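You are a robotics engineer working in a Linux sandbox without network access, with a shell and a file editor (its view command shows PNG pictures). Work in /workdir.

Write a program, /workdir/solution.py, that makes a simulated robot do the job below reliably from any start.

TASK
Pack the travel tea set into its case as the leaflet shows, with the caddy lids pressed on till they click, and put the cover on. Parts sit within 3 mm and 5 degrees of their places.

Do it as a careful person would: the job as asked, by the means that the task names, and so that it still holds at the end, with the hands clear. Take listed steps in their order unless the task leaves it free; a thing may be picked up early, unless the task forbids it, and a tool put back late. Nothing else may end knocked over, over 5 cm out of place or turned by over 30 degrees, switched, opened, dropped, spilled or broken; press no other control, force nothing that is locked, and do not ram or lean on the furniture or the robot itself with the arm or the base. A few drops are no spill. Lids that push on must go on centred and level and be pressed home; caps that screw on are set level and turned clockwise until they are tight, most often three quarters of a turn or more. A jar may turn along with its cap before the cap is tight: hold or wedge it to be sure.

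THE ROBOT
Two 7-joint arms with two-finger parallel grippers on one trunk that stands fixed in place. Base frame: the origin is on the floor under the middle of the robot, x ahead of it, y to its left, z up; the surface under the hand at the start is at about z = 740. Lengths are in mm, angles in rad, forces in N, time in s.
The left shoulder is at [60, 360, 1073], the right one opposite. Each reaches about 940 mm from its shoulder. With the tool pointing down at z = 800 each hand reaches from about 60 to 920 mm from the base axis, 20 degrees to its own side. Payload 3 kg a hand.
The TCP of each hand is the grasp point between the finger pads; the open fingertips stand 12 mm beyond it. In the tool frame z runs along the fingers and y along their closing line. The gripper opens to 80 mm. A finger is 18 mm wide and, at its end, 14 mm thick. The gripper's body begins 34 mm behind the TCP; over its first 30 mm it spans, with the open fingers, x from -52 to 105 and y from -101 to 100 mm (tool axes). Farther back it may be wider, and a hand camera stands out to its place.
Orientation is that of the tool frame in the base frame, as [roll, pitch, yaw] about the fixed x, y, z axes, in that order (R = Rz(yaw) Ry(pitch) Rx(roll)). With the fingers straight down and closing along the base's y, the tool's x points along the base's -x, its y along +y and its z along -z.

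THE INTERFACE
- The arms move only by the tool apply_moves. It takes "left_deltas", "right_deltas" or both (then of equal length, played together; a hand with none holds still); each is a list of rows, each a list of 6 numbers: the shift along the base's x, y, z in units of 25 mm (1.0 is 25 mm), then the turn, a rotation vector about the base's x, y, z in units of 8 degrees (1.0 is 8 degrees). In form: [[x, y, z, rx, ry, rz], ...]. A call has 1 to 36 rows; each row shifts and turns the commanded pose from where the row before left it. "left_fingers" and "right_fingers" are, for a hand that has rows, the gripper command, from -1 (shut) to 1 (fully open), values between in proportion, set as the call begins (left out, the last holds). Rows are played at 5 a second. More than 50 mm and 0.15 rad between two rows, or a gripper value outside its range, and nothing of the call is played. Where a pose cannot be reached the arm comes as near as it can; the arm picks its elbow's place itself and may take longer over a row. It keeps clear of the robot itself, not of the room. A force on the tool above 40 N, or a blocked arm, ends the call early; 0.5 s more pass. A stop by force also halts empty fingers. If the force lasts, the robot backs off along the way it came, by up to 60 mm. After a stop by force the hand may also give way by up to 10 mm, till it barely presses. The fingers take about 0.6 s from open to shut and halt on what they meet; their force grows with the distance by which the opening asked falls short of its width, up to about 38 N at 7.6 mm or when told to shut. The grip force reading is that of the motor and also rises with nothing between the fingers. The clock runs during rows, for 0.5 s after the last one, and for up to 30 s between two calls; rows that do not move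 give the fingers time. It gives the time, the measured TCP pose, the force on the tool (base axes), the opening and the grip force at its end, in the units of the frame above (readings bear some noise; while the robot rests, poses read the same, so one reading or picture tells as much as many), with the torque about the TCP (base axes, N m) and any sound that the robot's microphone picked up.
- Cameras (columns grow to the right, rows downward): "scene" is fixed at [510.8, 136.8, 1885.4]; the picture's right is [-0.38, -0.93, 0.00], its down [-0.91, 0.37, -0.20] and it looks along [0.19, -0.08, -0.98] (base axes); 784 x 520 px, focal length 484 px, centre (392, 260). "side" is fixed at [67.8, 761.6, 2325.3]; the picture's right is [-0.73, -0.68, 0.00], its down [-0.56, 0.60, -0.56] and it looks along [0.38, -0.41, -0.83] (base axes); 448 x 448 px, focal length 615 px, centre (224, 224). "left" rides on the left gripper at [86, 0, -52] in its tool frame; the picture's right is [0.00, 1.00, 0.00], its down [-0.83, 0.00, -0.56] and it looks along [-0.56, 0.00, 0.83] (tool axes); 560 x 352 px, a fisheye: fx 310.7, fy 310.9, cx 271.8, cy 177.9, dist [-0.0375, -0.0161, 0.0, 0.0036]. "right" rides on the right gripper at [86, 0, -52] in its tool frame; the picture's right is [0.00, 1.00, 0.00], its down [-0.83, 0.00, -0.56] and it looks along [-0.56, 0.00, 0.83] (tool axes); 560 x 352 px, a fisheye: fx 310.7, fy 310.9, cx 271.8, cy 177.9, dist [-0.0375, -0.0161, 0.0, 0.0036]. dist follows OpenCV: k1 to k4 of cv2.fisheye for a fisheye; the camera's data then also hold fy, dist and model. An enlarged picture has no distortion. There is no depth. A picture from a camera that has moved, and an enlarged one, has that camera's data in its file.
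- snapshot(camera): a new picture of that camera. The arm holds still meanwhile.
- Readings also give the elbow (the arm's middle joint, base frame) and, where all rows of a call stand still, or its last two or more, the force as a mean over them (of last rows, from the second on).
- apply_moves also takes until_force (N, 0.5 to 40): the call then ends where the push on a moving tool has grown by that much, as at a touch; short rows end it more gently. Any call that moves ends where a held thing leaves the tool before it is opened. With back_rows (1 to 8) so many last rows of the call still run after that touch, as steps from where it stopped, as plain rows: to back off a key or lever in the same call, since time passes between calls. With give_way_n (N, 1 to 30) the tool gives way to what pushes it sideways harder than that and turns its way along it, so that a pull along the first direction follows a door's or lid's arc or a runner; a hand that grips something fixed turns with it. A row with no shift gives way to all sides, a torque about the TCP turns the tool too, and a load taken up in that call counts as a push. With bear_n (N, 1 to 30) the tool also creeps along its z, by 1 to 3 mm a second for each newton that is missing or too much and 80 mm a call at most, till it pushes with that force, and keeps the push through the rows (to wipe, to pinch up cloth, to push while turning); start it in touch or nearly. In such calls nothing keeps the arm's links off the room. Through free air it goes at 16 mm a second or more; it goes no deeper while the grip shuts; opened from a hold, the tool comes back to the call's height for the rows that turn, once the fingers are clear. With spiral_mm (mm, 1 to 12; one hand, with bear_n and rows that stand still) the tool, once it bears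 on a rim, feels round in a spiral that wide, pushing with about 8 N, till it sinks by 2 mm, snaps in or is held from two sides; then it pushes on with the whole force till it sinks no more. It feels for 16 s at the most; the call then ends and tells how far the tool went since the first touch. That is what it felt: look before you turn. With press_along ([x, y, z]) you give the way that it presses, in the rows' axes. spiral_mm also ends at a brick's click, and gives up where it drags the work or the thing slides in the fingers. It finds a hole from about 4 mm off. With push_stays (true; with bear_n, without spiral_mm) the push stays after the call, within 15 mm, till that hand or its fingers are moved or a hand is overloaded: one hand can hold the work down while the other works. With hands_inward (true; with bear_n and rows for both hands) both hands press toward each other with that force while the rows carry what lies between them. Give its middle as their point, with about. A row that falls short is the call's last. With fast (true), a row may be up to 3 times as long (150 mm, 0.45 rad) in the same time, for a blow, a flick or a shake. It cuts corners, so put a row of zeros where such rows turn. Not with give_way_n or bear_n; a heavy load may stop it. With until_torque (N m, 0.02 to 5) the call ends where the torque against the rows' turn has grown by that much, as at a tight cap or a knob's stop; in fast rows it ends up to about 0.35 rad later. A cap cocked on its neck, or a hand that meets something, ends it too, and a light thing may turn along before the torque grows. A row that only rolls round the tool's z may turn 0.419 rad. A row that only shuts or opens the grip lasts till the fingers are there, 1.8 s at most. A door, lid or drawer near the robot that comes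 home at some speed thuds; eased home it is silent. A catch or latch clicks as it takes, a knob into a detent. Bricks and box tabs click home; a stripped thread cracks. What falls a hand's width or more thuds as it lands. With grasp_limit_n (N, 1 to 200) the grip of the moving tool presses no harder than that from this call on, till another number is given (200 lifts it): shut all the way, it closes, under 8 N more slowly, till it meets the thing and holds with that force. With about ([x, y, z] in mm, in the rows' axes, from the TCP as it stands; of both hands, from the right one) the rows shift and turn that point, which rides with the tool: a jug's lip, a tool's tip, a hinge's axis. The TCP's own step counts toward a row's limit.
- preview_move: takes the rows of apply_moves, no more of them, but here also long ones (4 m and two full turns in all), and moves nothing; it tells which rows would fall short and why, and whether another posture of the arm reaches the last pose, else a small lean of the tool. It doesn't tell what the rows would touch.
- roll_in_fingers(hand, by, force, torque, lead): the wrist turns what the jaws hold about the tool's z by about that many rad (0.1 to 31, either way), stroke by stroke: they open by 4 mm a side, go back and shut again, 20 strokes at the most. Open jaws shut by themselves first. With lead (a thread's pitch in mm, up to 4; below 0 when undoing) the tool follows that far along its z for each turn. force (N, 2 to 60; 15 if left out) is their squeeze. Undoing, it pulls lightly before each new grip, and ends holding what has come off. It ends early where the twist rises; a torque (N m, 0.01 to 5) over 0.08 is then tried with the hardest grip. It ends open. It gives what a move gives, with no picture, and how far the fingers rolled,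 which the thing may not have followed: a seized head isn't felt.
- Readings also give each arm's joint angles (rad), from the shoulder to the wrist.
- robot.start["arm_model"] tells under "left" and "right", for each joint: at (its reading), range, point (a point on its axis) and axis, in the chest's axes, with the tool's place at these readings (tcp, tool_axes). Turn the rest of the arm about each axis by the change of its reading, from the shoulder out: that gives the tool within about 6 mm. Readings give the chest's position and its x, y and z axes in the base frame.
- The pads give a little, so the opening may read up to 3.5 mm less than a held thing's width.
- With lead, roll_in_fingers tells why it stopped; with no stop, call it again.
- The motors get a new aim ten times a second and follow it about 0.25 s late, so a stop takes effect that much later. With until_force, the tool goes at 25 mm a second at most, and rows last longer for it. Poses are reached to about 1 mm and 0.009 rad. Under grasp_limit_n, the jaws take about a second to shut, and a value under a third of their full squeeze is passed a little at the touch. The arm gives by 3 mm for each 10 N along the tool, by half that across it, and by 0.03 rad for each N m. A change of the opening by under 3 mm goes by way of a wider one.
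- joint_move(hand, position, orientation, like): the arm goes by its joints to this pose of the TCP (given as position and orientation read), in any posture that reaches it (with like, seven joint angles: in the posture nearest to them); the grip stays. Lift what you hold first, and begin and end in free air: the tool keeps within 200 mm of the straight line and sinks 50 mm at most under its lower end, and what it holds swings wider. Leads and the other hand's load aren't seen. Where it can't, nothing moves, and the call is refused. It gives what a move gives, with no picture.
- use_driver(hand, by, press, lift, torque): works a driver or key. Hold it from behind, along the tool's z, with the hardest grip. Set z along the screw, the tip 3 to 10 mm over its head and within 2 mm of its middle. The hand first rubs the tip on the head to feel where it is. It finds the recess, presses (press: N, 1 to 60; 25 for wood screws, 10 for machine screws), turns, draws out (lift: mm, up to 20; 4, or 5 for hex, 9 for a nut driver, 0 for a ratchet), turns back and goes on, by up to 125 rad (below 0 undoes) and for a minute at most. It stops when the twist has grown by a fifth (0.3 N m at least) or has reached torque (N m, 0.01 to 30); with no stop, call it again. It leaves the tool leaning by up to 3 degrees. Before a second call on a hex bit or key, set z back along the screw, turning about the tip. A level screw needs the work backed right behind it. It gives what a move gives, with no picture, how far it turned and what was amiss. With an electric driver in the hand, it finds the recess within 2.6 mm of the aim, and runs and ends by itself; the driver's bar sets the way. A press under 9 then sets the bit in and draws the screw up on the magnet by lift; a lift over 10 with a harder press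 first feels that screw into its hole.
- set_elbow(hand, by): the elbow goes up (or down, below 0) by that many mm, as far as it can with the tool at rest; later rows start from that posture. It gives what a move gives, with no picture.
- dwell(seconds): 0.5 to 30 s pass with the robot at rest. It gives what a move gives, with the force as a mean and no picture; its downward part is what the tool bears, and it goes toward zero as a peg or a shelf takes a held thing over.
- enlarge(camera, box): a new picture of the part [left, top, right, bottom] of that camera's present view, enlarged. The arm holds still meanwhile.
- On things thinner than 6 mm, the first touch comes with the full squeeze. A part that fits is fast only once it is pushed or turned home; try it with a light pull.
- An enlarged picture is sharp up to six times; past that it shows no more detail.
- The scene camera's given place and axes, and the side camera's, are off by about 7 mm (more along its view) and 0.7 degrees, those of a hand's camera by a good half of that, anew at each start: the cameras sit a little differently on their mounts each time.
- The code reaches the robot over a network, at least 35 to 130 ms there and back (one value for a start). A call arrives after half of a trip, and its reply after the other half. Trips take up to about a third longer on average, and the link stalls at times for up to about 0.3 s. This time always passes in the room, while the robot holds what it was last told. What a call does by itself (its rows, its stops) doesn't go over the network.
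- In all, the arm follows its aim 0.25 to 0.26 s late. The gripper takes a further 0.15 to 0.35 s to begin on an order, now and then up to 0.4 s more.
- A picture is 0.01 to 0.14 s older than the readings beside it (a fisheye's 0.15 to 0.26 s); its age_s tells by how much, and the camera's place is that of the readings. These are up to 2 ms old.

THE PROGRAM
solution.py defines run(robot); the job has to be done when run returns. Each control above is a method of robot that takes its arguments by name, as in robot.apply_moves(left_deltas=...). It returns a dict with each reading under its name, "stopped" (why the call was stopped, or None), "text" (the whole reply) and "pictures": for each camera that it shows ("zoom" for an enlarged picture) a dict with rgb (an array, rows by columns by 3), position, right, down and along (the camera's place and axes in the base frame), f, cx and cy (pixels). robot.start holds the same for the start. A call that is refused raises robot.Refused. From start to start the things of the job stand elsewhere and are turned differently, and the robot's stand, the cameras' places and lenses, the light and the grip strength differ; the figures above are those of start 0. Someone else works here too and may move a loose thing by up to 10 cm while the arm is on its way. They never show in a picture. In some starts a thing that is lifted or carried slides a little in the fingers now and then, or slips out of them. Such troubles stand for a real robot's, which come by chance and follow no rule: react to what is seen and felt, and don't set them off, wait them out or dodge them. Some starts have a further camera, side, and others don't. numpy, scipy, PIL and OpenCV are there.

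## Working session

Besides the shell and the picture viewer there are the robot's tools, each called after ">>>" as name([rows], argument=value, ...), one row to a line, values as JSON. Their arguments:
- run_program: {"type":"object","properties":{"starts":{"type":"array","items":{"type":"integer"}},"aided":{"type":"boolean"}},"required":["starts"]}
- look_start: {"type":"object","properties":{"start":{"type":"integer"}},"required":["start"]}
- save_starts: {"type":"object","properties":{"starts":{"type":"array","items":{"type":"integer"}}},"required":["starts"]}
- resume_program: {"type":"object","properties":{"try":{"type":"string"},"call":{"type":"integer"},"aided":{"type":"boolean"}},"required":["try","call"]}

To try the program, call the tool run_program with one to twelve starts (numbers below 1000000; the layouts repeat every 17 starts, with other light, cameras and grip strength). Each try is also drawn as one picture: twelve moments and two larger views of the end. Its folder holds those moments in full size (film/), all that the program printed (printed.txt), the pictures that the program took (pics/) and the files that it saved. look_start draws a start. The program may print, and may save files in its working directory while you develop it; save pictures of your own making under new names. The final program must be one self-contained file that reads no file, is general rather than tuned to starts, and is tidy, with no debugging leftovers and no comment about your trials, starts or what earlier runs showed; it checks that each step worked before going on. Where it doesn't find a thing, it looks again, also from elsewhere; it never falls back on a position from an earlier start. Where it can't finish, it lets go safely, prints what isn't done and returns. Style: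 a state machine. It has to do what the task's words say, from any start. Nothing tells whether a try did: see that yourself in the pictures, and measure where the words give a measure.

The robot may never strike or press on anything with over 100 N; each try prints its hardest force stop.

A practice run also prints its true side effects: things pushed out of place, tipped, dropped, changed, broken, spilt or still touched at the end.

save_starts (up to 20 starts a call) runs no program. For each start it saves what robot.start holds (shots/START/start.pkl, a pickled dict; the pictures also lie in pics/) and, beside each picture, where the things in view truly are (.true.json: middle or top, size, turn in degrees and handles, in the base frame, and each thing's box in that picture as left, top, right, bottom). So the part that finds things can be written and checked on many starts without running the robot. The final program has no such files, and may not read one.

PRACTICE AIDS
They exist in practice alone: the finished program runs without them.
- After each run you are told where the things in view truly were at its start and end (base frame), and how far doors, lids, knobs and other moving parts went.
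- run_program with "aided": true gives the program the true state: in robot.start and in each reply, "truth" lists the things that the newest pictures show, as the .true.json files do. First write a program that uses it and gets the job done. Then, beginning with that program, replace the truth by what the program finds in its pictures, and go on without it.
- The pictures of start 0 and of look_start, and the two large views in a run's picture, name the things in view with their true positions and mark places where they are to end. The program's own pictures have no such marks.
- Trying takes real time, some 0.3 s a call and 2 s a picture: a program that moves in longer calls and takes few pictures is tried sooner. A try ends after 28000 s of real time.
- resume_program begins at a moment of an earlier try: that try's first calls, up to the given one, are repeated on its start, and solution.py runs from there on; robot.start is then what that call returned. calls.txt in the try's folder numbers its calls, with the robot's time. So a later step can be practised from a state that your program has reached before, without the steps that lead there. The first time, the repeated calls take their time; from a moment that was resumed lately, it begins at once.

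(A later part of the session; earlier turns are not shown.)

>>> run_program(starts=[205,206,207,208,209,210,211,212,213,214,215,216])

```text
start 205: the program ran to its end; ended at 23 s after 25 calls; force stops 0; side effects: none; picture: runs/039_start205/film.png
truly, at the start (base frame, mm): tea case middle [741.0, -70.0, 758.0], turned -90.0 degrees; small teapot middle [919.0, -213.0, 765.0], turned -64.0 degrees; tall infuser middle [903.0, -364.0, 761.0], turned -86.0 degrees; small teapot lid middle [825.0, -264.0, 753.0], turned -88.0 degrees; tea pitcher middle [821.0, -372.0, 769.0], turned -81.0 degrees; shallow strainer middle [884.0, -478.0, 753.0], turned -62.0 degrees; tasting cup middle [635.0, 171.0, 756.0], turned -90.0 degrees; tasting cup middle [663.0, 257.0, 756.0], turned -77.0 degrees; tasting cup middle [643.0, 348.0, 756.0], turned -111.0 degrees; tasting cup middle [753.0, 157.0, 756.0], turned -102.0 degrees; tasting cup middle [759.0, 231.0, 756.0], turned -95.0 degrees; tasting cup middle [761.0, 363.0, 756.0], turned -102.0 degrees; red tea caddy middle [743.0, -265.0, 769.0], turned -102.0 degrees; blue tea caddy middle [719.0, -330.0, 769.0], turned -86.0 degrees; tea scoop middle [732.0, -446.0, 749.0], turned 14.0 degrees; case cover middle [918.0, 298.0, 799.0], turned -92.0 degrees
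truly, at the end (base frame, mm): tea case middle [741.0, -70.0, 758.0], turned -90.0 degrees; small teapot middle [919.0, -213.0, 765.0], turned -64.0 degrees; tall infuser middle [903.0, -364.0, 761.0], turned -86.0 degrees; small teapot lid middle [825.0, -264.0, 753.0], turned -88.0 degrees; tea pitcher middle [821.0, -372.0, 769.0], turned -81.0 degrees; shallow strainer middle [884.0, -478.0, 753.0], turned -62.0 degrees; tasting cup middle [635.0, 171.0, 756.0], turned -90.0 degrees; tasting cup middle [663.0, 257.0, 756.0], turned -77.0 degrees; tasting cup middle [643.0, 348.0, 756.0], turned -111.0 degrees; tasting cup middle [753.0, 157.0, 756.0], turned -102.0 degrees; tasting cup middle [759.0, 231.0, 756.0], turned -95.0 degrees; tasting cup middle [761.0, 363.0, 756.0], turned -102.0 degrees; red tea caddy middle [743.0, -265.0, 769.0], turned -102.0 degrees; blue tea caddy middle [719.0, -330.0, 769.0], turned -86.0 degrees; tea scoop middle [732.0, -446.0, 749.0], turned 14.0 degrees; case cover middle [918.0, 298.0, 799.0], turned -92.0 degrees
calibrate: the case is not in sight
calibrate: the case is not in sight
calibrate: the case is not in sight
calibrate: the case is not in sight
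calibrate: the case is not in sight
calibrate: the case is not in sight
calibrate: the case is not in sight
calibrate: the case is not in sight
calibrate: the case is not in sight
calibrate: the case is not in sight
calibrate: the case is not in sight
calibrate: the case is not in sight
calibrate: the case is not in sight
calibrate: the case is not in sight
calibrate: the case is not in sight
calibrate: the case is not in sight
calibrate: the case is not in sight
calibrate: the case is not in sight
calibrate: the case is not in sight
calibrate: the case is not in sight
calibrate: the case is not in sight
Not done: scoop, lower cup 1, lower cup 2, lower cup 3, upper cup 1, upper cup 2, upper cup 3, blue caddy, red caddy, lid of the blue caddy, lid of the red caddy, pitcher, teapot, strainer, infuser, teapot lid, cover

start 206: the program ran to its end; ended at 664 s after 362 calls; force stops 0; side effects: none; picture: runs/039_start206/film.png
truly, at the start (base frame, mm): tea case middle [770.0, -52.0, 758.0], turned -88.0 degrees; small teapot middle [939.0, -234.0, 765.0], turned -77.0 degrees; tall infuser middle [904.0, -394.0, 761.0], turned -112.0 degrees; small teapot lid middle [827.0, -248.0, 753.0], turned -79.0 degrees; tea pitcher middle [806.0, -341.0, 769.0], turned -95.0 degrees; shallow strainer middle [823.0, -443.0, 753.0], turned -78.0 degrees; tasting cup middle [640.0, 170.0, 756.0], turned -96.0 degrees; tasting cup middle [677.0, 242.0, 756.0], turned -93.0 degrees; tasting cup middle [675.0, 338.0, 756.0], turned -105.0 degrees; tasting cup middle [761.0, 174.0, 756.0], turned -80.0 degrees; tasting cup middle [765.0, 255.0, 756.0], turned -89.0 degrees; tasting cup middle [753.0, 327.0, 756.0], turned -93.0 degrees; red tea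 caddy middle [717.0, -264.0, 769.0], turned -105.0 degrees; blue tea caddy middle [717.0, -356.0, 769.0], turned -93.0 degrees; tea scoop middle [705.0, -460.0, 749.0], turned 23.0 degrees; case cover middle [912.0, 264.0, 799.0], turned -89.0 degrees
truly, at the end (base frame, mm): tea case middle [769.0, -53.0, 758.0], turned -88.0 degrees; small teapot middle [816.0, 16.0, 783.0], turned -90.0 degrees; tall infuser middle [817.0, 15.0, 795.0], turned -89.0 degrees; small teapot lid middle [818.0, 16.0, 824.0], turned -77.0 degrees; tea pitcher middle [820.0, -86.0, 787.0], turned -89.0 degrees; shallow strainer middle [820.0, -86.0, 811.0], turned -53.0 degrees; tasting cup middle [711.0, 44.0, 774.0], turned -101.0 degrees; tasting cup middle [712.0, -24.0, 774.0], turned -121.0 degrees; tasting cup middle [712.0, -23.0, 783.0], turned -133.0 degrees; tasting cup middle [714.0, -88.0, 774.0], turned -176.0 degrees; tasting cup middle [715.0, -89.0, 783.0], turned -125.0 degrees; tasting cup middle [710.0, 44.0, 783.0], turned -113.0 degrees; red tea caddy middle [822.0, -155.0, 787.0], turned -96.0 degrees; blue tea caddy middle [722.0, -159.0, 787.0], turned -77.0 degrees; tea scoop middle [762.0, -24.0, 778.0], turned 92.0 degrees; case cover middle [768.0, -53.0, 825.0], turned -88.0 degrees
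The tea set is packed and the cover is on.

start 207: the program ran to its end; ended at 1232 s after 603 calls; force stops 0; side effects: none; picture: runs/039_start207/film.png
truly, at the start (base frame, mm): tea case middle [768.0, -65.0, 758.0], turned -96.0 degrees; small teapot middle [955.0, -315.0, 765.0], turned -55.0 degrees; tall infuser middle [913.0, -472.0, 761.0], turned -73.0 degrees; small teapot lid middle [847.0, -285.0, 753.0], turned -96.0 degrees; tea pitcher middle [809.0, -369.0, 769.0], turned -107.0 degrees; shallow strainer middle [833.0, -465.0, 753.0], turned -88.0 degrees; tasting cup middle [652.0, 139.0, 756.0], turned -110.0 degrees; tasting cup middle [659.0, 250.0, 756.0], turned -91.0 degrees; tasting cup middle [672.0, 333.0, 756.0], turned -104.0 degrees; tasting cup middle [743.0, 160.0, 756.0], turned -85.0 degrees; tasting cup middle [760.0, 237.0, 756.0], turned -87.0 degrees; tasting cup middle [756.0, 328.0, 756.0], turned -110.0 degrees; red tea caddy middle [733.0, -258.0, 769.0], turned -98.0 degrees; blue tea caddy middle [730.0, -345.0, 769.0], turned -90.0 degrees; tea scoop middle [657.0, -444.0, 749.0], turned 19.0 degrees; case cover middle [925.0, 250.0, 799.0], turned -90.0 degrees
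truly, at the end (base frame, mm): tea case middle [792.0, -85.0, 758.0], turned -94.0 degrees; small teapot middle [845.0, -21.0, 783.0], turned -94.0 degrees; tall infuser middle [845.0, -22.0, 795.0], turned -118.0 degrees; small teapot lid middle [844.0, -22.0, 824.0], turned -99.0 degrees; tea pitcher middle [839.0, -122.0, 787.0], turned -94.0 degrees; shallow strainer middle [839.0, -122.0, 811.0], turned -67.0 degrees; tasting cup middle [742.0, 17.0, 774.0], turned -118.0 degrees; tasting cup middle [733.0, -115.0, 774.0], turned -87.0 degrees; tasting cup middle [732.0, -116.0, 783.0], turned -107.0 degrees; tasting cup middle [737.0, -49.0, 774.0], turned -96.0 degrees; tasting cup middle [737.0, -49.0, 783.0], turned -121.0 degrees; tasting cup middle [741.0, 16.0, 783.0], turned -136.0 degrees; red tea caddy middle [835.0, -190.0, 787.0], turned -94.0 degrees; blue tea caddy middle [734.0, -184.0, 787.0], turned -78.0 degrees; tea scoop middle [788.0, -54.0, 778.0], turned 86.0 degrees; case cover middle [792.0, -85.0, 825.0], turned -94.0 degrees
calibrate: the cork is not where it was seen
carry: the right arm stopped in row 9 (right hand): the held thing left the tool; the commanded pose is now the measured one
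The tea set is packed and the cover is on.

start 208: the program ran to its end; ended at 659 s after 358 calls; force stops 0; side effects: none; picture: runs/039_start208/film.png
truly, at the start (base frame, mm): tea case middle [785.0, -56.0, 758.0], turned -86.0 degrees; small teapot middle [922.0, -284.0, 765.0], turned -73.0 degrees; tall infuser middle [911.0, -405.0, 761.0], turned -117.0 degrees; small teapot lid middle [721.0, -254.0, 753.0], turned -77.0 degrees; tea pitcher middle [797.0, -353.0, 769.0], turned -95.0 degrees; shallow strainer middle [817.0, -497.0, 753.0], turned -61.0 degrees; tasting cup middle [628.0, 98.0, 756.0], turned -93.0 degrees; tasting cup middle [687.0, 192.0, 756.0], turned -84.0 degrees; tasting cup middle [675.0, 303.0, 756.0], turned -86.0 degrees; tasting cup middle [767.0, 167.0, 756.0], turned -97.0 degrees; tasting cup middle [771.0, 262.0, 756.0], turned -86.0 degrees; tasting cup middle [753.0, 353.0, 756.0], turned -76.0 degrees; red tea caddy middle [638.0, -214.0, 769.0], turned -100.0 degrees; blue tea caddy middle [716.0, -367.0, 769.0], turned -95.0 degrees; tea scoop middle [694.0, -484.0, 749.0], turned -9.0 degrees; case cover middle [925.0, 250.0, 799.0], turned -90.0 degrees
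truly, at the end (base frame, mm): tea case middle [785.0, -56.0, 758.0], turned -86.0 degrees; small teapot middle [830.0, 15.0, 783.0], turned -86.0 degrees; tall infuser middle [831.0, 15.0, 795.0], turned -86.0 degrees; small teapot lid middle [831.0, 15.0, 824.0], turned -111.0 degrees; tea pitcher middle [838.0, -86.0, 787.0], turned -86.0 degrees; shallow strainer middle [837.0, -86.0, 811.0], turned -34.0 degrees; tasting cup middle [722.0, 37.0, 774.0], turned -95.0 degrees; tasting cup middle [726.0, -28.0, 774.0], turned -95.0 degrees; tasting cup middle [722.0, 37.0, 783.0], turned -104.0 degrees; tasting cup middle [732.0, -94.0, 774.0], turned -176.0 degrees; tasting cup middle [731.0, -94.0, 783.0], turned -120.0 degrees; tasting cup middle [728.0, -28.0, 783.0], turned -109.0 degrees; red tea caddy middle [843.0, -155.0, 787.0], turned -103.0 degrees; blue tea caddy middle [743.0, -162.0, 787.0], turned -76.0 degrees; tea scoop middle [778.0, -27.0, 778.0], turned -86.0 degrees; case cover middle [785.0, -57.0, 825.0], turned -86.0 degrees
The tea set is packed and the cover is on.

start 209: the program ran to its end; ended at 707 s after 380 calls; force stops 0; side effects: none; picture: runs/039_start209/film.png
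truly, at the start (base frame, mm): tea case middle [771.0, -59.0, 758.0], turned -82.0 degrees; small teapot middle [950.0, -256.0, 765.0], turned -72.0 degrees; tall infuser middle [945.0, -415.0, 761.0], turned -71.0 degrees; small teapot lid middle [796.0, -273.0, 753.0], turned -89.0 degrees; tea pitcher middle [833.0, -365.0, 769.0], turned -111.0 degrees; shallow strainer middle [819.0, -460.0, 753.0], turned -61.0 degrees; tasting cup middle [640.0, 171.0, 756.0], turned -98.0 degrees; tasting cup middle [701.0, 247.0, 756.0], turned -87.0 degrees; tasting cup middle [626.0, 365.0, 756.0], turned -83.0 degrees; tasting cup middle [748.0, 167.0, 756.0], turned -106.0 degrees; tasting cup middle [771.0, 246.0, 756.0], turned -90.0 degrees; tasting cup middle [740.0, 346.0, 756.0], turned -65.0 degrees; red tea caddy middle [710.0, -275.0, 769.0], turned -90.0 degrees; blue tea caddy middle [744.0, -362.0, 769.0], turned -106.0 degrees; tea scoop middle [680.0, -469.0, 749.0], turned -21.0 degrees; case cover middle [912.0, 259.0, 799.0], turned -89.0 degrees
truly, at the end (base frame, mm): tea case middle [770.0, -61.0, 758.0], turned -82.0 degrees; small teapot middle [811.0, 12.0, 783.0], turned -83.0 degrees; tall infuser middle [810.0, 11.0, 795.0], turned -82.0 degrees; small teapot lid middle [810.0, 11.0, 824.0], turned -88.0 degrees; tea pitcher middle [824.0, -88.0, 787.0], turned -83.0 degrees; shallow strainer middle [825.0, -88.0, 811.0], turned -38.0 degrees; tasting cup middle [701.0, 29.0, 774.0], turned -105.0 degrees; tasting cup middle [710.0, -37.0, 774.0], turned -109.0 degrees; tasting cup middle [718.0, -103.0, 783.0], turned -120.0 degrees; tasting cup middle [710.0, -36.0, 783.0], turned -129.0 degrees; tasting cup middle [717.0, -102.0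, 774.0], turned 166.0 degrees; tasting cup middle [701.0, 30.0, 783.0], turned -95.0 degrees; red tea caddy middle [834.0, -155.0, 787.0], turned -81.0 degrees; blue tea caddy middle [733.0, -170.0, 787.0], turned -90.0 degrees; tea scoop middle [760.0, -32.0, 778.0], turned 98.0 degrees; case cover middle [769.0, -62.0, 825.0], turned -82.0 degrees
The tea set is packed and the cover is on.

start 210: the program ran to its end; ended at 1082 s after 515 calls; force stops 0; side effects: none; picture: runs/039_start210/film.png
truly, at the start (base frame, mm): tea case middle [752.0, -69.0, 758.0], turned -95.0 degrees; small teapot middle [911.0, -231.0, 765.0], turned -95.0 degrees; tall infuser middle [920.0, -341.0, 761.0], turned -87.0 degrees; small teapot lid middle [827.0, -272.0, 753.0], turned -82.0 degrees; tea pitcher middle [815.0, -349.0, 769.0], turned -93.0 degrees; shallow strainer middle [872.0, -440.0, 753.0], turned -80.0 degrees; tasting cup middle [699.0, 165.0, 756.0], turned -87.0 degrees; tasting cup middle [647.0, 246.0, 756.0], turned -98.0 degrees; tasting cup middle [682.0, 332.0, 756.0], turned -74.0 degrees; tasting cup middle [780.0, 134.0, 756.0], turned -89.0 degrees; tasting cup middle [763.0, 243.0, 756.0], turned -87.0 degrees; tasting cup middle [767.0, 361.0, 756.0], turned -87.0 degrees; red tea caddy middle [753.0, -277.0, 769.0], turned -87.0 degrees; blue tea caddy middle [724.0, -368.0, 769.0], turned -102.0 degrees; tea scoop middle [663.0, -473.0, 749.0], turned 33.0 degrees; case cover middle [925.0, 250.0, 799.0], turned -90.0 degrees
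truly, at the end (base frame, mm): tea case middle [752.0, -69.0, 758.0], turned -95.0 degrees; small teapot middle [807.0, -6.0, 783.0], turned -95.0 degrees; tall infuser middle [806.0, -6.0, 795.0], turned -56.0 degrees; small teapot lid middle [807.0, -6.0, 824.0], turned -80.0 degrees; tea pitcher middle [798.0, -108.0, 787.0], turned -93.0 degrees; shallow strainer middle [799.0, -107.0, 811.0], turned -54.0 degrees; tasting cup middle [703.0, 34.0, 774.0], turned -100.0 degrees; tasting cup middle [698.0, -33.0, 774.0], turned -117.0 degrees; tasting cup middle [703.0, 33.0, 783.0], turned -101.0 degrees; tasting cup middle [693.0, -97.0, 783.0], turned -131.0 degrees; tasting cup middle [693.0, -97.0, 774.0], turned 175.0 degrees; tasting cup middle [698.0, -33.0, 783.0], turned -121.0 degrees; red tea caddy middle [794.0, -175.0, 787.0], turned -76.0 degrees; blue tea caddy middle [694.0, -168.0, 787.0], turned -84.0 degrees; tea scoop middle [749.0, -39.0, 778.0], turned 86.0 degrees; case cover middle [752.0, -68.0, 825.0], turned -95.0 degrees
choose: no way to take the scoop
choose: no way to take the scoop
choose: no way to take the scoop
choose: no way to take the scoop
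choose: no way to take the scoop
The tea set is packed and the cover is on.

start 211: the program ran to its end; ended at 721 s after 404 calls; force stops 0; side effects: none; picture: runs/039_start211/film.png
truly, at the start (base frame, mm): tea case middle [774.0, -58.0, 758.0], turned -98.0 degrees; small teapot middle [922.0, -302.0, 765.0], turned -82.0 degrees; tall infuser middle [941.0, -447.0, 761.0], turned -124.0 degrees; small teapot lid middle [837.0, -279.0, 753.0], turned -95.0 degrees; tea pitcher middle [813.0, -371.0, 769.0], turned -107.0 degrees; shallow strainer middle [833.0, -469.0, 753.0], turned -112.0 degrees; tasting cup middle [661.0, 155.0, 756.0], turned -81.0 degrees; tasting cup middle [667.0, 241.0, 756.0], turned -78.0 degrees; tasting cup middle [634.0, 348.0, 756.0], turned -74.0 degrees; tasting cup middle [744.0, 161.0, 756.0], turned -100.0 degrees; tasting cup middle [771.0, 242.0, 756.0], turned -87.0 degrees; tasting cup middle [756.0, 354.0, 756.0], turned -82.0 degrees; red tea caddy middle [622.0, -191.0, 769.0], turned -85.0 degrees; blue tea caddy middle [758.0, -297.0, 769.0], turned -79.0 degrees; tea scoop middle [678.0, -452.0, 749.0], turned 9.0 degrees; case cover middle [918.0, 271.0, 799.0], turned -90.0 degrees
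truly, at the end (base frame, mm): tea case middle [773.0, -60.0, 758.0], turned -98.0 degrees; small teapot middle [831.0, -1.0, 783.0], turned -98.0 degrees; tall infuser middle [831.0, -1.0, 795.0], turned -125.0 degrees; small teapot lid middle [831.0, -1.0, 824.0], turned -94.0 degrees; tea pitcher middle [818.0, -100.0, 787.0], turned -98.0 degrees; shallow strainer middle [819.0, -99.0, 811.0], turned -82.0 degrees; tasting cup middle [730.0, 44.0, 774.0], turned -89.0 degrees; tasting cup middle [712.0, -85.0, 774.0], turned -123.0 degrees; tasting cup middle [719.0, -21.0, 783.0], turned -104.0 degrees; tasting cup middle [720.0, -21.0, 774.0], turned -122.0 degrees; tasting cup middle [713.0, -86.0, 783.0], turned -124.0 degrees; tasting cup middle [730.0, 43.0, 783.0], turned -104.0 degrees; red tea caddy middle [810.0, -168.0, 787.0], turned -86.0 degrees; blue tea caddy middle [710.0, -156.0, 787.0], turned -64.0 degrees; tea scoop middle [772.0, -30.0, 778.0], turned 82.0 degrees; case cover middle [773.0, -60.0, 825.0], turned -98.0 degrees
approach: the scoop is not where it was
The tea set is packed and the cover is on.

start 212: the program ran to its end; ended at 635 s after 355 calls; force stops 0; side effects: none; picture: runs/039_start212/film.png
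truly, at the start (base frame, mm): tea case middle [715.0, -61.0, 758.0], turned -86.0 degrees; small teapot middle [929.0, -281.0, 765.0], turned -74.0 degrees; tall infuser middle [939.0, -466.0, 761.0], turned -116.0 degrees; small teapot lid middle [813.0, -254.0, 753.0], turned -90.0 degrees; tea pitcher middle [817.0, -346.0, 769.0], turned -75.0 degrees; shallow strainer middle [838.0, -444.0, 753.0], turned -106.0 degrees; tasting cup middle [647.0, 145.0, 756.0], turned -89.0 degrees; tasting cup middle [675.0, 244.0, 756.0], turned -78.0 degrees; tasting cup middle [630.0, 350.0, 756.0], turned -100.0 degrees; tasting cup middle [731.0, 156.0, 756.0], turned -79.0 degrees; tasting cup middle [752.0, 242.0, 756.0], turned -90.0 degrees; tasting cup middle [733.0, 335.0, 756.0], turned -106.0 degrees; red tea caddy middle [739.0, -282.0, 769.0], turned -98.0 degrees; blue tea caddy middle [744.0, -387.0, 769.0], turned -89.0 degrees; tea scoop middle [681.0, -474.0, 749.0], turned 38.0 degrees; case cover middle [912.0, 257.0, 799.0], turned -89.0 degrees
truly, at the end (base frame, mm): tea case middle [715.0, -61.0, 758.0], turned -86.0 degrees; small teapot middle [759.0, 9.0, 783.0], turned -86.0 degrees; tall infuser middle [760.0, 8.0, 795.0], turned -142.0 degrees; small teapot lid middle [760.0, 8.0, 824.0], turned -72.0 degrees; tea pitcher middle [768.0, -91.0, 787.0], turned -86.0 degrees; shallow strainer middle [767.0, -91.0, 811.0], turned -80.0 degrees; tasting cup middle [657.0, -33.0, 774.0], turned -100.0 degrees; tasting cup middle [661.0, -98.0, 774.0], turned -142.0 degrees; tasting cup middle [657.0, -33.0, 783.0], turned -134.0 degrees; tasting cup middle [652.0, 33.0, 774.0], turned -91.0 degrees; tasting cup middle [662.0, -99.0, 783.0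], turned -138.0 degrees; tasting cup middle [651.0, 32.0, 783.0], turned -132.0 degrees; red tea caddy middle [772.0, -161.0, 787.0], turned -94.0 degrees; blue tea caddy middle [673.0, -167.0, 787.0], turned -70.0 degrees; tea scoop middle [707.0, -33.0, 778.0], turned 94.0 degrees; case cover middle [714.0, -61.0, 825.0], turned -86.0 degrees
approach: the red caddy is not where it was
The tea set is packed and the cover is on.

start 213: the program ran to its end; ended at 1052 s after 566 calls; force stops 0; side effects: none; picture: runs/039_start213/film.png
truly, at the start (base frame, mm): tea case middle [751.0, -62.0, 758.0], turned -84.0 degrees; small teapot middle [923.0, -284.0, 765.0], turned -101.0 degrees; tall infuser middle [920.0, -443.0, 761.0], turned -74.0 degrees; small teapot lid middle [825.0, -260.0, 753.0], turned -76.0 degrees; tea pitcher middle [814.0, -380.0, 769.0], turned -104.0 degrees; shallow strainer middle [809.0, -501.0, 753.0], turned -78.0 degrees; tasting cup middle [671.0, 146.0, 756.0], turned -75.0 degrees; tasting cup middle [645.0, 231.0, 756.0], turned -73.0 degrees; tasting cup middle [696.0, 330.0, 756.0], turned -76.0 degrees; tasting cup middle [765.0, 162.0, 756.0], turned -93.0 degrees; tasting cup middle [727.0, 246.0, 756.0], turned -88.0 degrees; tasting cup middle [778.0, 373.0, 756.0], turned -99.0 degrees; red tea caddy middle [748.0, -275.0, 769.0], turned -89.0 degrees; blue tea caddy middle [723.0, -363.0, 769.0], turned -83.0 degrees; tea scoop middle [670.0, -459.0, 749.0], turned -20.0 degrees; case cover middle [925.0, 250.0, 799.0], turned -90.0 degrees
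truly, at the end (base frame, mm): tea case middle [751.0, -62.0, 758.0], turned -84.0 degrees; small teapot middle [794.0, 9.0, 783.0], turned -84.0 degrees; tall infuser middle [794.0, 9.0, 795.0], turned -38.0 degrees; small teapot lid middle [795.0, 9.0, 824.0], turned -63.0 degrees; tea pitcher middle [803.0, -90.0, 787.0], turned -83.0 degrees; shallow strainer middle [803.0, -89.0, 811.0], turned -54.0 degrees; tasting cup middle [686.0, 30.0, 774.0], turned -87.0 degrees; tasting cup middle [690.0, -35.0, 774.0], turned 66.0 degrees; tasting cup middle [686.0, 29.0, 783.0], turned -100.0 degrees; tasting cup middle [697.0, -102.0, 783.0], turned -116.0 degrees; tasting cup middle [697.0, -102.0, 774.0], turned -147.0 degrees; tasting cup middle [691.0, -37.0, 783.0], turned -131.0 degrees; red tea caddy middle [811.0, -158.0, 787.0], turned -83.0 degrees; blue tea caddy middle [712.0, -169.0, 787.0], turned -64.0 degrees; tea scoop middle [742.0, -32.0, 778.0], turned 96.0 degrees; case cover middle [750.0, -62.0, 825.0], turned -84.0 degrees
carry: the left arm stopped in row 15 (left hand): the held thing left the tool; the commanded pose is now the measured one
seat: the cup met something over its place
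seat: the cup met something over its place
carry: the right arm stopped in row 7 (right hand): the held thing left the tool; the commanded pose is now the measured one
The tea set is packed and the cover is on.

start 214: the program ran to its end; ended at 715 s after 418 calls; force stops 0; side effects: none; picture: runs/039_start214/film.png
truly, at the start (base frame, mm): tea case middle [783.0, -74.0, 758.0], turned -91.0 degrees; small teapot middle [922.0, -313.0, 765.0], turned -70.0 degrees; tall infuser middle [901.0, -438.0, 761.0], turned -86.0 degrees; small teapot lid middle [825.0, -260.0, 753.0], turned -90.0 degrees; tea pitcher middle [813.0, -342.0, 769.0], turned -61.0 degrees; shallow strainer middle [815.0, -473.0, 753.0], turned -105.0 degrees; tasting cup middle [624.0, 105.0, 756.0], turned -90.0 degrees; tasting cup middle [659.0, 204.0, 756.0], turned -120.0 degrees; tasting cup middle [683.0, 336.0, 756.0], turned -63.0 degrees; tasting cup middle [742.0, 152.0, 756.0], turned -85.0 degrees; tasting cup middle [761.0, 245.0, 756.0], turned -105.0 degrees; tasting cup middle [767.0, 358.0, 756.0], turned -78.0 degrees; red tea caddy middle [635.0, -205.0, 769.0], turned -94.0 degrees; blue tea caddy middle [718.0, -269.0, 769.0], turned -112.0 degrees; tea scoop middle [680.0, -475.0, 749.0], turned 26.0 degrees; case cover middle [913.0, 241.0, 799.0], turned -91.0 degrees
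truly, at the end (base frame, mm): tea case middle [783.0, -74.0, 758.0], turned -91.0 degrees; small teapot middle [836.0, -9.0, 783.0], turned -91.0 degrees; tall infuser middle [836.0, -9.0, 795.0], turned -62.0 degrees; small teapot lid middle [835.0, -8.0, 824.0], turned -121.0 degrees; tea pitcher middle [833.0, -110.0, 787.0], turned -91.0 degrees; shallow strainer middle [833.0, -109.0, 811.0], turned -85.0 degrees; tasting cup middle [729.0, 25.0, 774.0], turned -91.0 degrees; tasting cup middle [728.0, -107.0, 774.0], turned -137.0 degrees; tasting cup middle [730.0, 24.0, 783.0], turned -86.0 degrees; tasting cup middle [727.0, -42.0, 774.0], turned -102.0 degrees; tasting cup middle [728.0, -107.0, 783.0], turned -144.0 degrees; tasting cup middle [728.0, -43.0, 783.0], turned -109.0 degrees; red tea caddy middle [830.0, -179.0, 787.0], turned -95.0 degrees; blue tea caddy middle [729.0, -175.0, 787.0], turned -106.0 degrees; tea scoop middle [778.0, -44.0, 778.0], turned 88.0 degrees; case cover middle [782.0, -75.0, 825.0], turned -91.0 degrees
approach: the caddy lid is not where it was
The tea set is packed and the cover is on.

start 215: the program ran to its end; ended at 717 s after 396 calls; force stops 0; side effects: none; picture: runs/039_start215/film.png
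truly, at the start (base frame, mm): tea case middle [763.0, -64.0, 758.0], turned -91.0 degrees; small teapot middle [948.0, -275.0, 765.0], turned -103.0 degrees; tall infuser middle [924.0, -434.0, 761.0], turned -83.0 degrees; small teapot lid middle [850.0, -279.0, 753.0], turned -113.0 degrees; tea pitcher middle [808.0, -368.0, 769.0], turned -115.0 degrees; shallow strainer middle [773.0, -506.0, 753.0], turned -79.0 degrees; tasting cup middle [669.0, 132.0, 756.0], turned -82.0 degrees; tasting cup middle [662.0, 224.0, 756.0], turned -110.0 degrees; tasting cup middle [662.0, 374.0, 756.0], turned -94.0 degrees; tasting cup middle [772.0, 148.0, 756.0], turned -105.0 degrees; tasting cup middle [766.0, 245.0, 756.0], turned -93.0 degrees; tasting cup middle [766.0, 375.0, 756.0], turned -77.0 degrees; red tea caddy middle [730.0, -269.0, 769.0], turned -98.0 degrees; blue tea caddy middle [725.0, -366.0, 769.0], turned -95.0 degrees; tea scoop middle [662.0, -476.0, 749.0], turned 27.0 degrees; case cover middle [925.0, 250.0, 799.0], turned -90.0 degrees
truly, at the end (base frame, mm): tea case middle [763.0, -64.0, 758.0], turned -91.0 degrees; small teapot middle [814.0, 1.0, 783.0], turned -92.0 degrees; tall infuser middle [815.0, 1.0, 795.0], turned -55.0 degrees; small teapot lid middle [815.0, 2.0, 824.0], turned -107.0 degrees; tea pitcher middle [812.0, -101.0, 787.0], turned -92.0 degrees; shallow strainer middle [812.0, -100.0, 811.0], turned -54.0 degrees; tasting cup middle [710.0, 34.0, 774.0], turned -91.0 degrees; tasting cup middle [707.0, -32.0, 774.0], turned -128.0 degrees; tasting cup middle [710.0, 33.0, 783.0], turned -126.0 degrees; tasting cup middle [706.0, -97.0, 783.0], turned -144.0 degrees; tasting cup middle [706.0, -96.0,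 774.0], turned 175.0 degrees; tasting cup middle [708.0, -31.0, 783.0], turned -113.0 degrees; red tea caddy middle [810.0, -168.0, 787.0], turned -93.0 degrees; blue tea caddy middle [709.0, -166.0, 787.0], turned -82.0 degrees; tea scoop middle [758.0, -35.0, 778.0], turned 88.0 degrees; case cover middle [763.0, -65.0, 825.0], turned -91.0 degrees
approach: the cup is not where it was
carry: the left arm stopped in row 9 (left hand): the held thing left the tool; the commanded pose is now the measured one
The tea set is packed and the cover is on.

start 216: the program ran to its end; ended at 677 s after 372 calls; force stops 0; side effects: none; picture: runs/039_start216/film.png
truly, at the start (base frame, mm): tea case middle [759.0, -60.0, 758.0], turned -94.0 degrees; small teapot middle [941.0, -304.0, 765.0], turned -63.0 degrees; tall infuser middle [907.0, -450.0, 761.0], turned -80.0 degrees; small teapot lid middle [837.0, -249.0, 753.0], turned -94.0 degrees; tea pitcher middle [829.0, -346.0, 769.0], turned -115.0 degrees; shallow strainer middle [808.0, -464.0, 753.0], turned -75.0 degrees; tasting cup middle [652.0, 153.0, 756.0], turned -83.0 degrees; tasting cup middle [682.0, 260.0, 756.0], turned -92.0 degrees; tasting cup middle [649.0, 369.0, 756.0], turned -62.0 degrees; tasting cup middle [775.0, 165.0, 756.0], turned -107.0 degrees; tasting cup middle [774.0, 260.0, 756.0], turned -98.0 degrees; tasting cup middle [755.0, 339.0, 756.0], turned -101.0 degrees; red tea caddy middle [752.0, -251.0, 769.0], turned -87.0 degrees; blue tea caddy middle [721.0, -319.0, 769.0], turned -66.0 degrees; tea scoop middle [703.0, -453.0, 749.0], turned -1.0 degrees; case cover middle [925.0, 250.0, 799.0], turned -90.0 degrees
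truly, at the end (base frame, mm): tea case middle [759.0, -60.0, 758.0], turned -94.0 degrees; small teapot middle [813.0, 4.0, 783.0], turned -94.0 degrees; tall infuser middle [813.0, 4.0, 795.0], turned -47.0 degrees; small teapot lid middle [814.0, 4.0, 824.0], turned -90.0 degrees; tea pitcher middle [805.0, -98.0, 787.0], turned -95.0 degrees; shallow strainer middle [806.0, -97.0, 811.0], turned -48.0 degrees; tasting cup middle [708.0, 41.0, 774.0], turned -87.0 degrees; tasting cup middle [705.0, -25.0, 774.0], turned -111.0 degrees; tasting cup middle [706.0, -25.0, 783.0], turned -96.0 degrees; tasting cup middle [702.0, -90.0, 783.0], turned -148.0 degrees; tasting cup middle [700.0, -90.0, 774.0], turned 160.0 degrees; tasting cup middle [709.0, 42.0, 783.0], turned -124.0 degrees; red tea caddy middle [802.0, -167.0, 787.0], turned -83.0 degrees; blue tea caddy middle [702.0, -159.0, 787.0], turned -55.0 degrees; tea scoop middle [755.0, -31.0, 778.0], turned 86.0 degrees; case cover middle [758.0, -60.0, 825.0], turned -94.0 degrees
The tea set is packed and the cover is on.
```

```bash
cd /workdir && ls runs/039_start205 runs/039_start205/pics | head -60; grep -n "not in sight" solution.py; cat src/c_search.py
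```

```text
runs/039_start205:
calls.txt
film
film.png
pics
printed.txt
solution.py

runs/039_start205/pics:
000_left.json
000_left.png
000_right.json
000_right.png
000_scene.json
000_scene.png
000_side.json
000_side.png
006_scene.json
006_scene.png
007_scene.json
007_scene.png
008_scene.json
008_scene.png
009_scene.json
009_scene.png
010_scene.json
010_scene.png
011_scene.json
011_scene.png
012_scene.json
012_scene.png
013_scene.json
013_scene.png
014_scene.json
014_scene.png
015_scene.json
015_scene.png
016_scene.json
016_scene.png
017_scene.json
017_scene.png
018_scene.json
018_scene.png
019_scene.json
019_scene.png
020_scene.json
020_scene.png
021_scene.json
021_scene.png
022_scene.json
022_scene.png
023_scene.json
023_scene.png
024_scene.json
024_scene.png
025_scene.json
025_scene.png
026_scene.json
026_scene.png
1764:        raise Trouble("the case is not in sight")
2070:            raise Trouble("the case is not in sight")
2141:            raise Trouble(f"the {due[0].name} is not in sight")


# ---------------------------------------------------------------- searching the table

WORKSPACE = np.array([(560.0, -660.0), (1100.0, 560.0)])
HUES = {"green": (110, 185), "gold": (66, 105), "cork": (53, 72), "wood": (25, 56), "red": (-20, 28),
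        "blue": (-155, -80)}     # direction, in degrees, of (log red/green, log green/blue) seen from grey


def tint(colours):
    return np.log((colours[..., :2] + 4) / (colours[..., 1:] + 4))


def has_colour(tints, colour):
    strength = norm(tints)
    if colour == "steel":
        return strength < 0.12
    low, high = HUES[colour]
    hue = np.arctan2(tints[..., 1], tints[..., 0]) / DEG
    return ((hue - low) % 360 < high - low) & (strength > {"green": 0.08, "blue": 0.12}.get(colour, 0.2))


def workspace_grid(z, cell):
    x, y = (np.arange(low, high, cell) for low, high in WORKSPACE.T)
    return np.stack([*np.meshgrid(x, y, indexing="ij"), np.full((len(x), len(y)), z)], -1)


def peaks(score, floor, apart, most):
    """The highest local maxima of an image, as (row, column)."""
    tops = (score >= cv2.dilate(score, np.ones((apart, apart), np.uint8))) & (score > floor)
    return np.argwhere(tops)[np.argsort(-score[tops])[:most]]


class Search:
    """Finds things on the table in one view."""

    def __init__(self, view, table):
        self.view, self.table = view, table
        colours, inside = self.flat(table, 8.0)
        tints = tint(colours[inside])
        self.grey = np.median(np.vstack([tints[norm(tints) < 0.25], (0, 0)]), 0)

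    def flat(self, z, cell):
        """The view laid out on the level plane at z (rows along x), and where it shows that plane."""
        pixels = self.view.project(workspace_grid(z, cell))
        colours = sample(self.view.smooth, pixels)
        return colours, self.view.covers(pixels) & (colours.sum(-1) > 3)

    def coloured(self, colour):
        """Which pixels of the view have the colour."""
        return np.array([has_colour(tint(row) - self.grey, colour) for row in self.view.smooth])

    def mask(self, colour, z, cell):
        colours, inside = self.flat(z, cell)
        return has_colour(tint(colours) - self.grey, colour) & inside

    def colour_share(self, thing, others):
        """The share of the thing's visible skin that has its colour."""
        points = thing.skin()
        points = points[::max(1, len(points) // 300)]
        points = points[self.view.visible(points, thing, others)]
        tints = tint(sample(self.view.smooth, self.view.project(points))) - self.grey
        return has_colour(tints, thing.kind.colour).mean() if len(points) > 5 else 0.0

    def ring_guesses(self, kind):
        """Places where the circles of a round thing show."""
        score = 0.0
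        for radius, height in kind.rims:
            offsets = np.stack(np.mgrid[-32:33, -32:33][::-1], -1).astype(float)
            ring = np.exp(-(norm(offsets) - radius) ** 2)
            kernel = doubled(unit(offsets)) * (ring / ring.sum())[..., None]
            edges = edge_field(self.flat(self.table + height, 1.0)[0], 0.8)
            score = score + sum(cv2.filter2D(edges[..., k], -1, kernel[..., k]) for k in (0, 1)) / len(kind.rims)
        return [upright(*(WORKSPACE[0] + peak), self.table) for peak in peaks(score, 0.12, 9, 24)]

    def shape_guesses(self, kind, cell, height, depth):
        """Places and turns at which an oblong thing, from depth below the height to as far above, fills its colour."""
        mask = self.mask(kind.colour, self.table + height, cell).astype(np.float32)
        if not mask.any():
            return []
        sight = workspace_grid(self.table + height, cell)[mask > 0].mean(0) - self.view.eye
        parallax = np.outer([-depth, 0, depth], sight / sight[2] - UP)[:, None, None]
        half = int((kind.radius + depth) / cell) + 9
        offsets = np.stack([*np.mgrid[-half:half + 1, -half:half + 1] * cell, np.zeros((2 * half + 1,) * 2)], -1)
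        low, high = kind.skin.min(0), kind.skin.max(0)
        best, best_yaw = np.zeros_like(mask), np.zeros_like(mask)
        for yaw in np.arange(0, kind.period, 5 * DEG):
            local = (offsets + parallax) @ rot(UP * yaw)
            outside = Block(low - UP, high).distance(local + UP * high[2] / 2).min(0)
            top = (outside < 0) & (depth_in_pockets(local[1]) < 0 if kind is CASE else True)
            around = ~top & (outside < 8 * cell)
            kernel = top / top.sum() - 0.7 * around / around.sum()
            score = cv2.filter2D(mask, -1, kernel, borderType=cv2.BORDER_CONSTANT)
            best_yaw[score > best], best = yaw, np.maximum(score, best)
        return [upright(*(WORKSPACE[0] + peak * cell), self.table, best_yaw[tuple(peak)])
                for peak in peaks(best, 0.3, 15, 3)]

    def guesses(self, kind):
        if kind.rims:
            return self.ring_guesses(kind)
        return self.shape_guesses(kind, *{CASE: (3.0, CASE_TOP, 0), COVER: (3.0, 40, 40), SCOOP: (1.5, 12, 0)}[kind])

    def has_its_colour(self, thing, others):
        return self.colour_share(thing, others) > {"red": 0.12, "blue": 0.12, "steel": 0.7}.get(thing.kind.colour, 0.45)

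    def still_shows(self, thing, others):
        trial = Thing(thing.kind, thing.pose)
        return fit(trial, [self.view], others) > 0.6 and self.has_its_colour(trial, others)

    def settle(self, thing, others):
        """Fits a guess. Returns the evidence for it: the edges found, less a price for those missed."""
        if thing.kind in (TEAPOT, PITCHER):
            orient(thing, self.view, others, 3)
        elif thing.kind.period:
            swivel(thing, self.view, others, np.arange(-4, 4.1, 2) * DEG, thing.kind.radius / 4, 2.0)
        else:
            slide(thing, self.view, others, 3, 1.0)
        fit_well(thing, [self.view], others)
        return thing.edges_seen * (thing.match - 0.4) * self.has_its_colour(thing, others)

    def find(self, wanted, known):
        """The things, of the wanted kinds and beside the known ones, that the view shows."""
        sites = []
        for kind in dict.fromkeys(wanted):
            guesses = (Thing(kind, pose) for pose in self.guesses(kind))
            likely = (thing for thing in guesses if not overlaps(thing, known)
                      and (kind.radius > 50 and not kind.rims or self.has_its_colour(thing, known)))
            for thing in islice(likely, wanted.count(kind) + 4):
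                evidence = self.settle(thing, known)
                if evidence > 4 and not overlaps(thing, known):
                    sites.append((evidence, thing))
        groups = []
        for evidence, thing in sorted(sites, key=lambda site: -site[0]):
            group = next((group for first, group in groups if overlaps(thing, [first])), None)
            if group is None:
                groups.append((thing, group := {}))
            group.setdefault(thing.kind, (evidence, thing))
        table = np.reshape([group.get(kind, (0,))[0] for _, group in groups for kind in wanted],
                           (len(groups), len(wanted)))
        return [groups[i][1][wanted[j]][1] for i, j in zip(*linear_sum_assignment(-table)) if table[i, j] > 0]


def overlaps(thing, others):
    """Whether the thing would stand where one of the others does."""
    for other in others:
        if norm(thing.middle[:2] - other.middle[:2]) < thing.kind.radius + other.kind.radius:
            for a, b in ((thing, other), (other, thing)):
                hull = cv2.convexHull(carry(a.pose, a.kind.body.skin)[:, :2].astype(np.float32))
                if cv2.pointPolygonTest(hull, tuple(b.middle[:2]), True) > -8:
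                    return True
    return False


# ---------------------------------------------------------------- things that have fallen

def postures(kind):
    """Rotations that sample the ways in which a thing may lie, but for a round one's turn about its axis."""
    if kind.period:
        angles = [(yaw, pitch, roll) for yaw in range(0, 180, 9) for pitch in (0, -15, 15)
                  for roll in (0, -30, 30, -90, 90, 180)]
    else:
        angles = [(yaw, lean, 0) for lean in range(0, 181, 15)
                  for yaw in np.linspace(0, 360, max(1, round(22 * np.sin(lean * DEG))), endpoint=False)]
    return Rotation.from_euler("ZYX", angles, degrees=True).as_matrix()


def strange_sites(kind, search, first_image, known):
    """Points over the table at which edges of the kind's colour show that were not there at first."""
    view = search.view
    scale = view.pixels_per_mm(known[0].position)
    strange = norm(edge_field(view.image, 1.0))
    strange *= search.coloured(kind.colour)
    change = cv2.absdiff(*(cv2.GaussianBlur(image, (0, 0), 0.7) for image in (view.image, first_image)))
    strange *= cv2.GaussianBlur(np.array([norm(row) for row in change], np.float32), (0, 0), 2 * scale) > 12
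    for thing in known:
        if thing.kind is CASE:
            rims = np.vstack([rectangle(-141, 141, -96, 96, z, 2.0)[0] for z in (0, CASE_RIM)])
            strange[view.painted(view.project(carry(thing.pose, rims)), 4 * scale)] = 0
        elif kind.colour in (thing.kind.colour, "steel"):
            strange[view.painted(view.project(carry(thing.pose, thing.kind.fine_skin)), 2.5 * scale)] = 0
    score = cv2.GaussianBlur(strange, (0, 0), 0.55 * kind.radius * scale)
    sites = view.on_plane(peaks(score, 0.008, int(60 * scale), 9)[:, ::-1].astype(float), search.table + 40)
    return [site for site in sites if (WORKSPACE[0] < site[:2]).all() and (site[:2] < WORKSPACE[1]).all()][:3]


def rough_poses(kind, site, views, known, table):
    """For each posture, the place near the first view's ray through the site that agrees best with the edges of the
    kind's colour that known things do not account for. The best poses come first."""
    ray = (site - views[0].eye) / (site - views[0].eye)[2]
    steps = np.mgrid[-24:25:4, -24:25:4, 8:97:4].reshape(3, -1).T + UP * (table - site[2])
    places, sights, found = site + steps @ np.array([(1, 0, 0), (0, 1, 0), ray]), [], []
    for view in views:
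        scale = view.pixels_per_mm(site)
        counted = view.painted(np.argwhere(Search(view, table).coloured(kind.colour))[:, ::-1], 1.5 * scale)
        for thing in known:
            if thing.kind.colour == kind.colour and norm(thing.middle - site) < 200:
                counted &= ~view.painted(view.outline(thing, known)[1], 2.6 * scale)
        image = cv2.GaussianBlur(edge_field(view.image, 0.6 * scale) * counted[..., None], (0, 0), 1.6 * scale)
        growth = norm(site - view.eye) / norm(places - view.eye)
        sights.append((view, image, view.project(places)[:, None], growth[:, None, None]))
    for axes in postures(kind):
        thing, score = Thing(kind, make_pose(site - axes[:, 2] * kind.height / 2, axes)), 0.0
        for view, image, middles, growth in sights:
            _, pixels, normals = (column[::3] for column in view.outline(thing, []))
            edges = sample(image, middles + growth * (pixels - view.project(site)))
            score = score + np.einsum("ijk,jk", edges, doubled(normals)) / np.sqrt(len(pixels) + 1)
        score[places[:, 2] - site[2] + thing.skin()[:, 2].min() < table - 6] = 0
        found.append((score.max(), shifted(thing.pose, places[score.argmax()] - site)))
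    return [pose for _, pose in sorted(found, key=lambda pair: -pair[0])]


def rests(thing, others, table):
    """Whether the thing touches the table or another thing, without sinking in or being one of them."""
    skin = thing.skin()
    if any(other.kind.body is thing.kind and norm(other.middle - thing.middle) < 5 for other in others):
        return False
    return abs(min(skin[:, 2].min() - table, *(other.distance(skin).min() for other in others))) < 3.5


def find_fallen(kind, site, views, known, table, places):
    """A thing of the kind that lies in any way near the site, or stands in one of the places; else None."""
    flips = [make_pose(UP * (kind.height + off), UPSIDE_DOWN) for off in (-8, 0, 8)]
    trials = [Thing(kind.body, pose) for pose in rough_poses(kind.body, site, views, known, table)[:10] + places]
    for trial in trials:
        fit(trial, views, known, FREE, (5, 4, 3, 2, 1.2, 0.7, 0.5))
    for pose in [trial.pose for trial in sorted(trials, key=lambda trial: -trial.match)[:2]] + places[:1]:
        for flip in flips:
            trials.append(Thing(kind.body, pose @ flip))
            fit(trials[-1], views, known, FREE, (3, 2, 1.2, 0.7, 0.5))
    trials = [trial for trial in trials if rests(trial, known, table)]
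    if not trials:
        return None
    thing = Thing(kind, likeliest(trials).pose)
    if kind.period == 2 * np.pi:
        turned = [thing.pose @ upright(0, 0, 0, turn) for turn in np.arange(0, 360, 10) * DEG]
        thing = fit_from(turned, kind, views, known, FREE)
    fit_well(thing, views, known, FREE)
    coloured = np.mean([Search(view, table).has_its_colour(thing, known) for view in views])
    return thing if thing.match > 0.42 and (coloured >= 0.5 or kind.colour == "steel") else None


def find_cover(search):
    """The cover, also where it rests aslant on other things; else None."""
    view, trials = search.view, []
    for guess in search.guesses(COVER)[:2]:
        ray = (view.eye - guess[:3, 3]) / (view.eye - guess[:3, 3])[2]
        for height, *tilt in [(0, 0, 0), (35, 0, 0), (30, 0.2, 0), (30, -0.2, 0), (30, 0, 0.15), (30, 0, -0.15)]:
            trials.append(Thing(COVER, shifted(guess, ray * height) @ make_pose(matrix=rot((*tilt, 0)))))
            swivel(trials[-1], view, [], np.array([-4, 0, 4]) * DEG, 24, 4.0)
            fit(trials[-1], [view], [], FREE, (10, 7, 5, 3, 2, 1.2, 0.7, 0.5))
    return max((trial for trial in trials if trial.match > 0.45), key=lambda trial: trial.match, default=None)
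```

View /workdir/runs/039_start205/film.png

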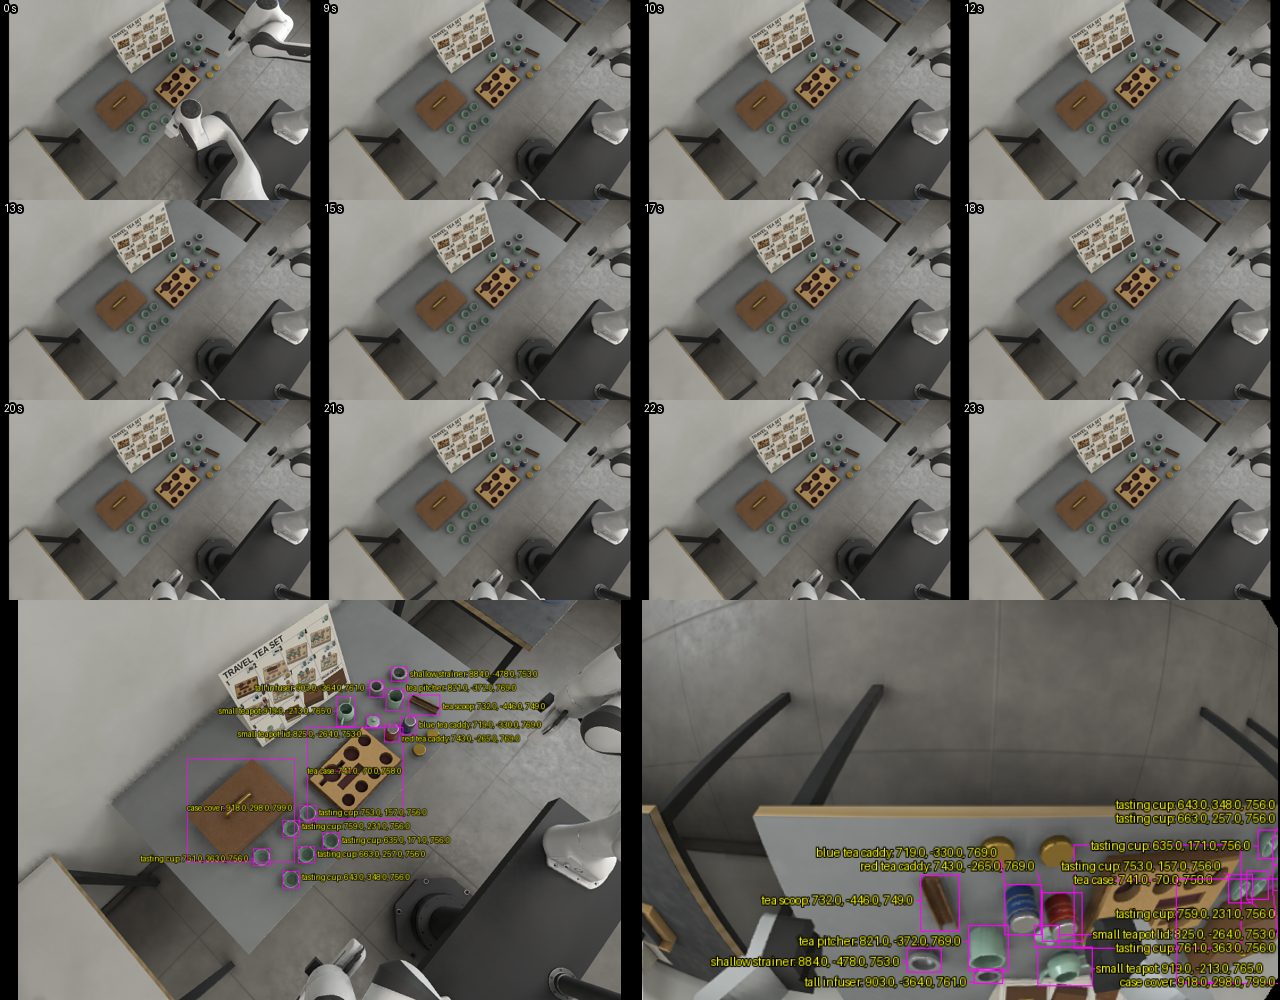

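>>> save_starts(starts=[205,207,210])

```text
shots/205: start.pkl, pics/000_scene.true.json, pics/000_right.true.json, pics/000_left.true.json, pics/000_side.true.json
shots/207: start.pkl, pics/000_scene.true.json, pics/000_right.true.json, pics/000_left.true.json, pics/000_side.true.json
shots/210: start.pkl, pics/000_scene.true.json, pics/000_right.true.json, pics/000_left.true.json, pics/000_side.true.json
```

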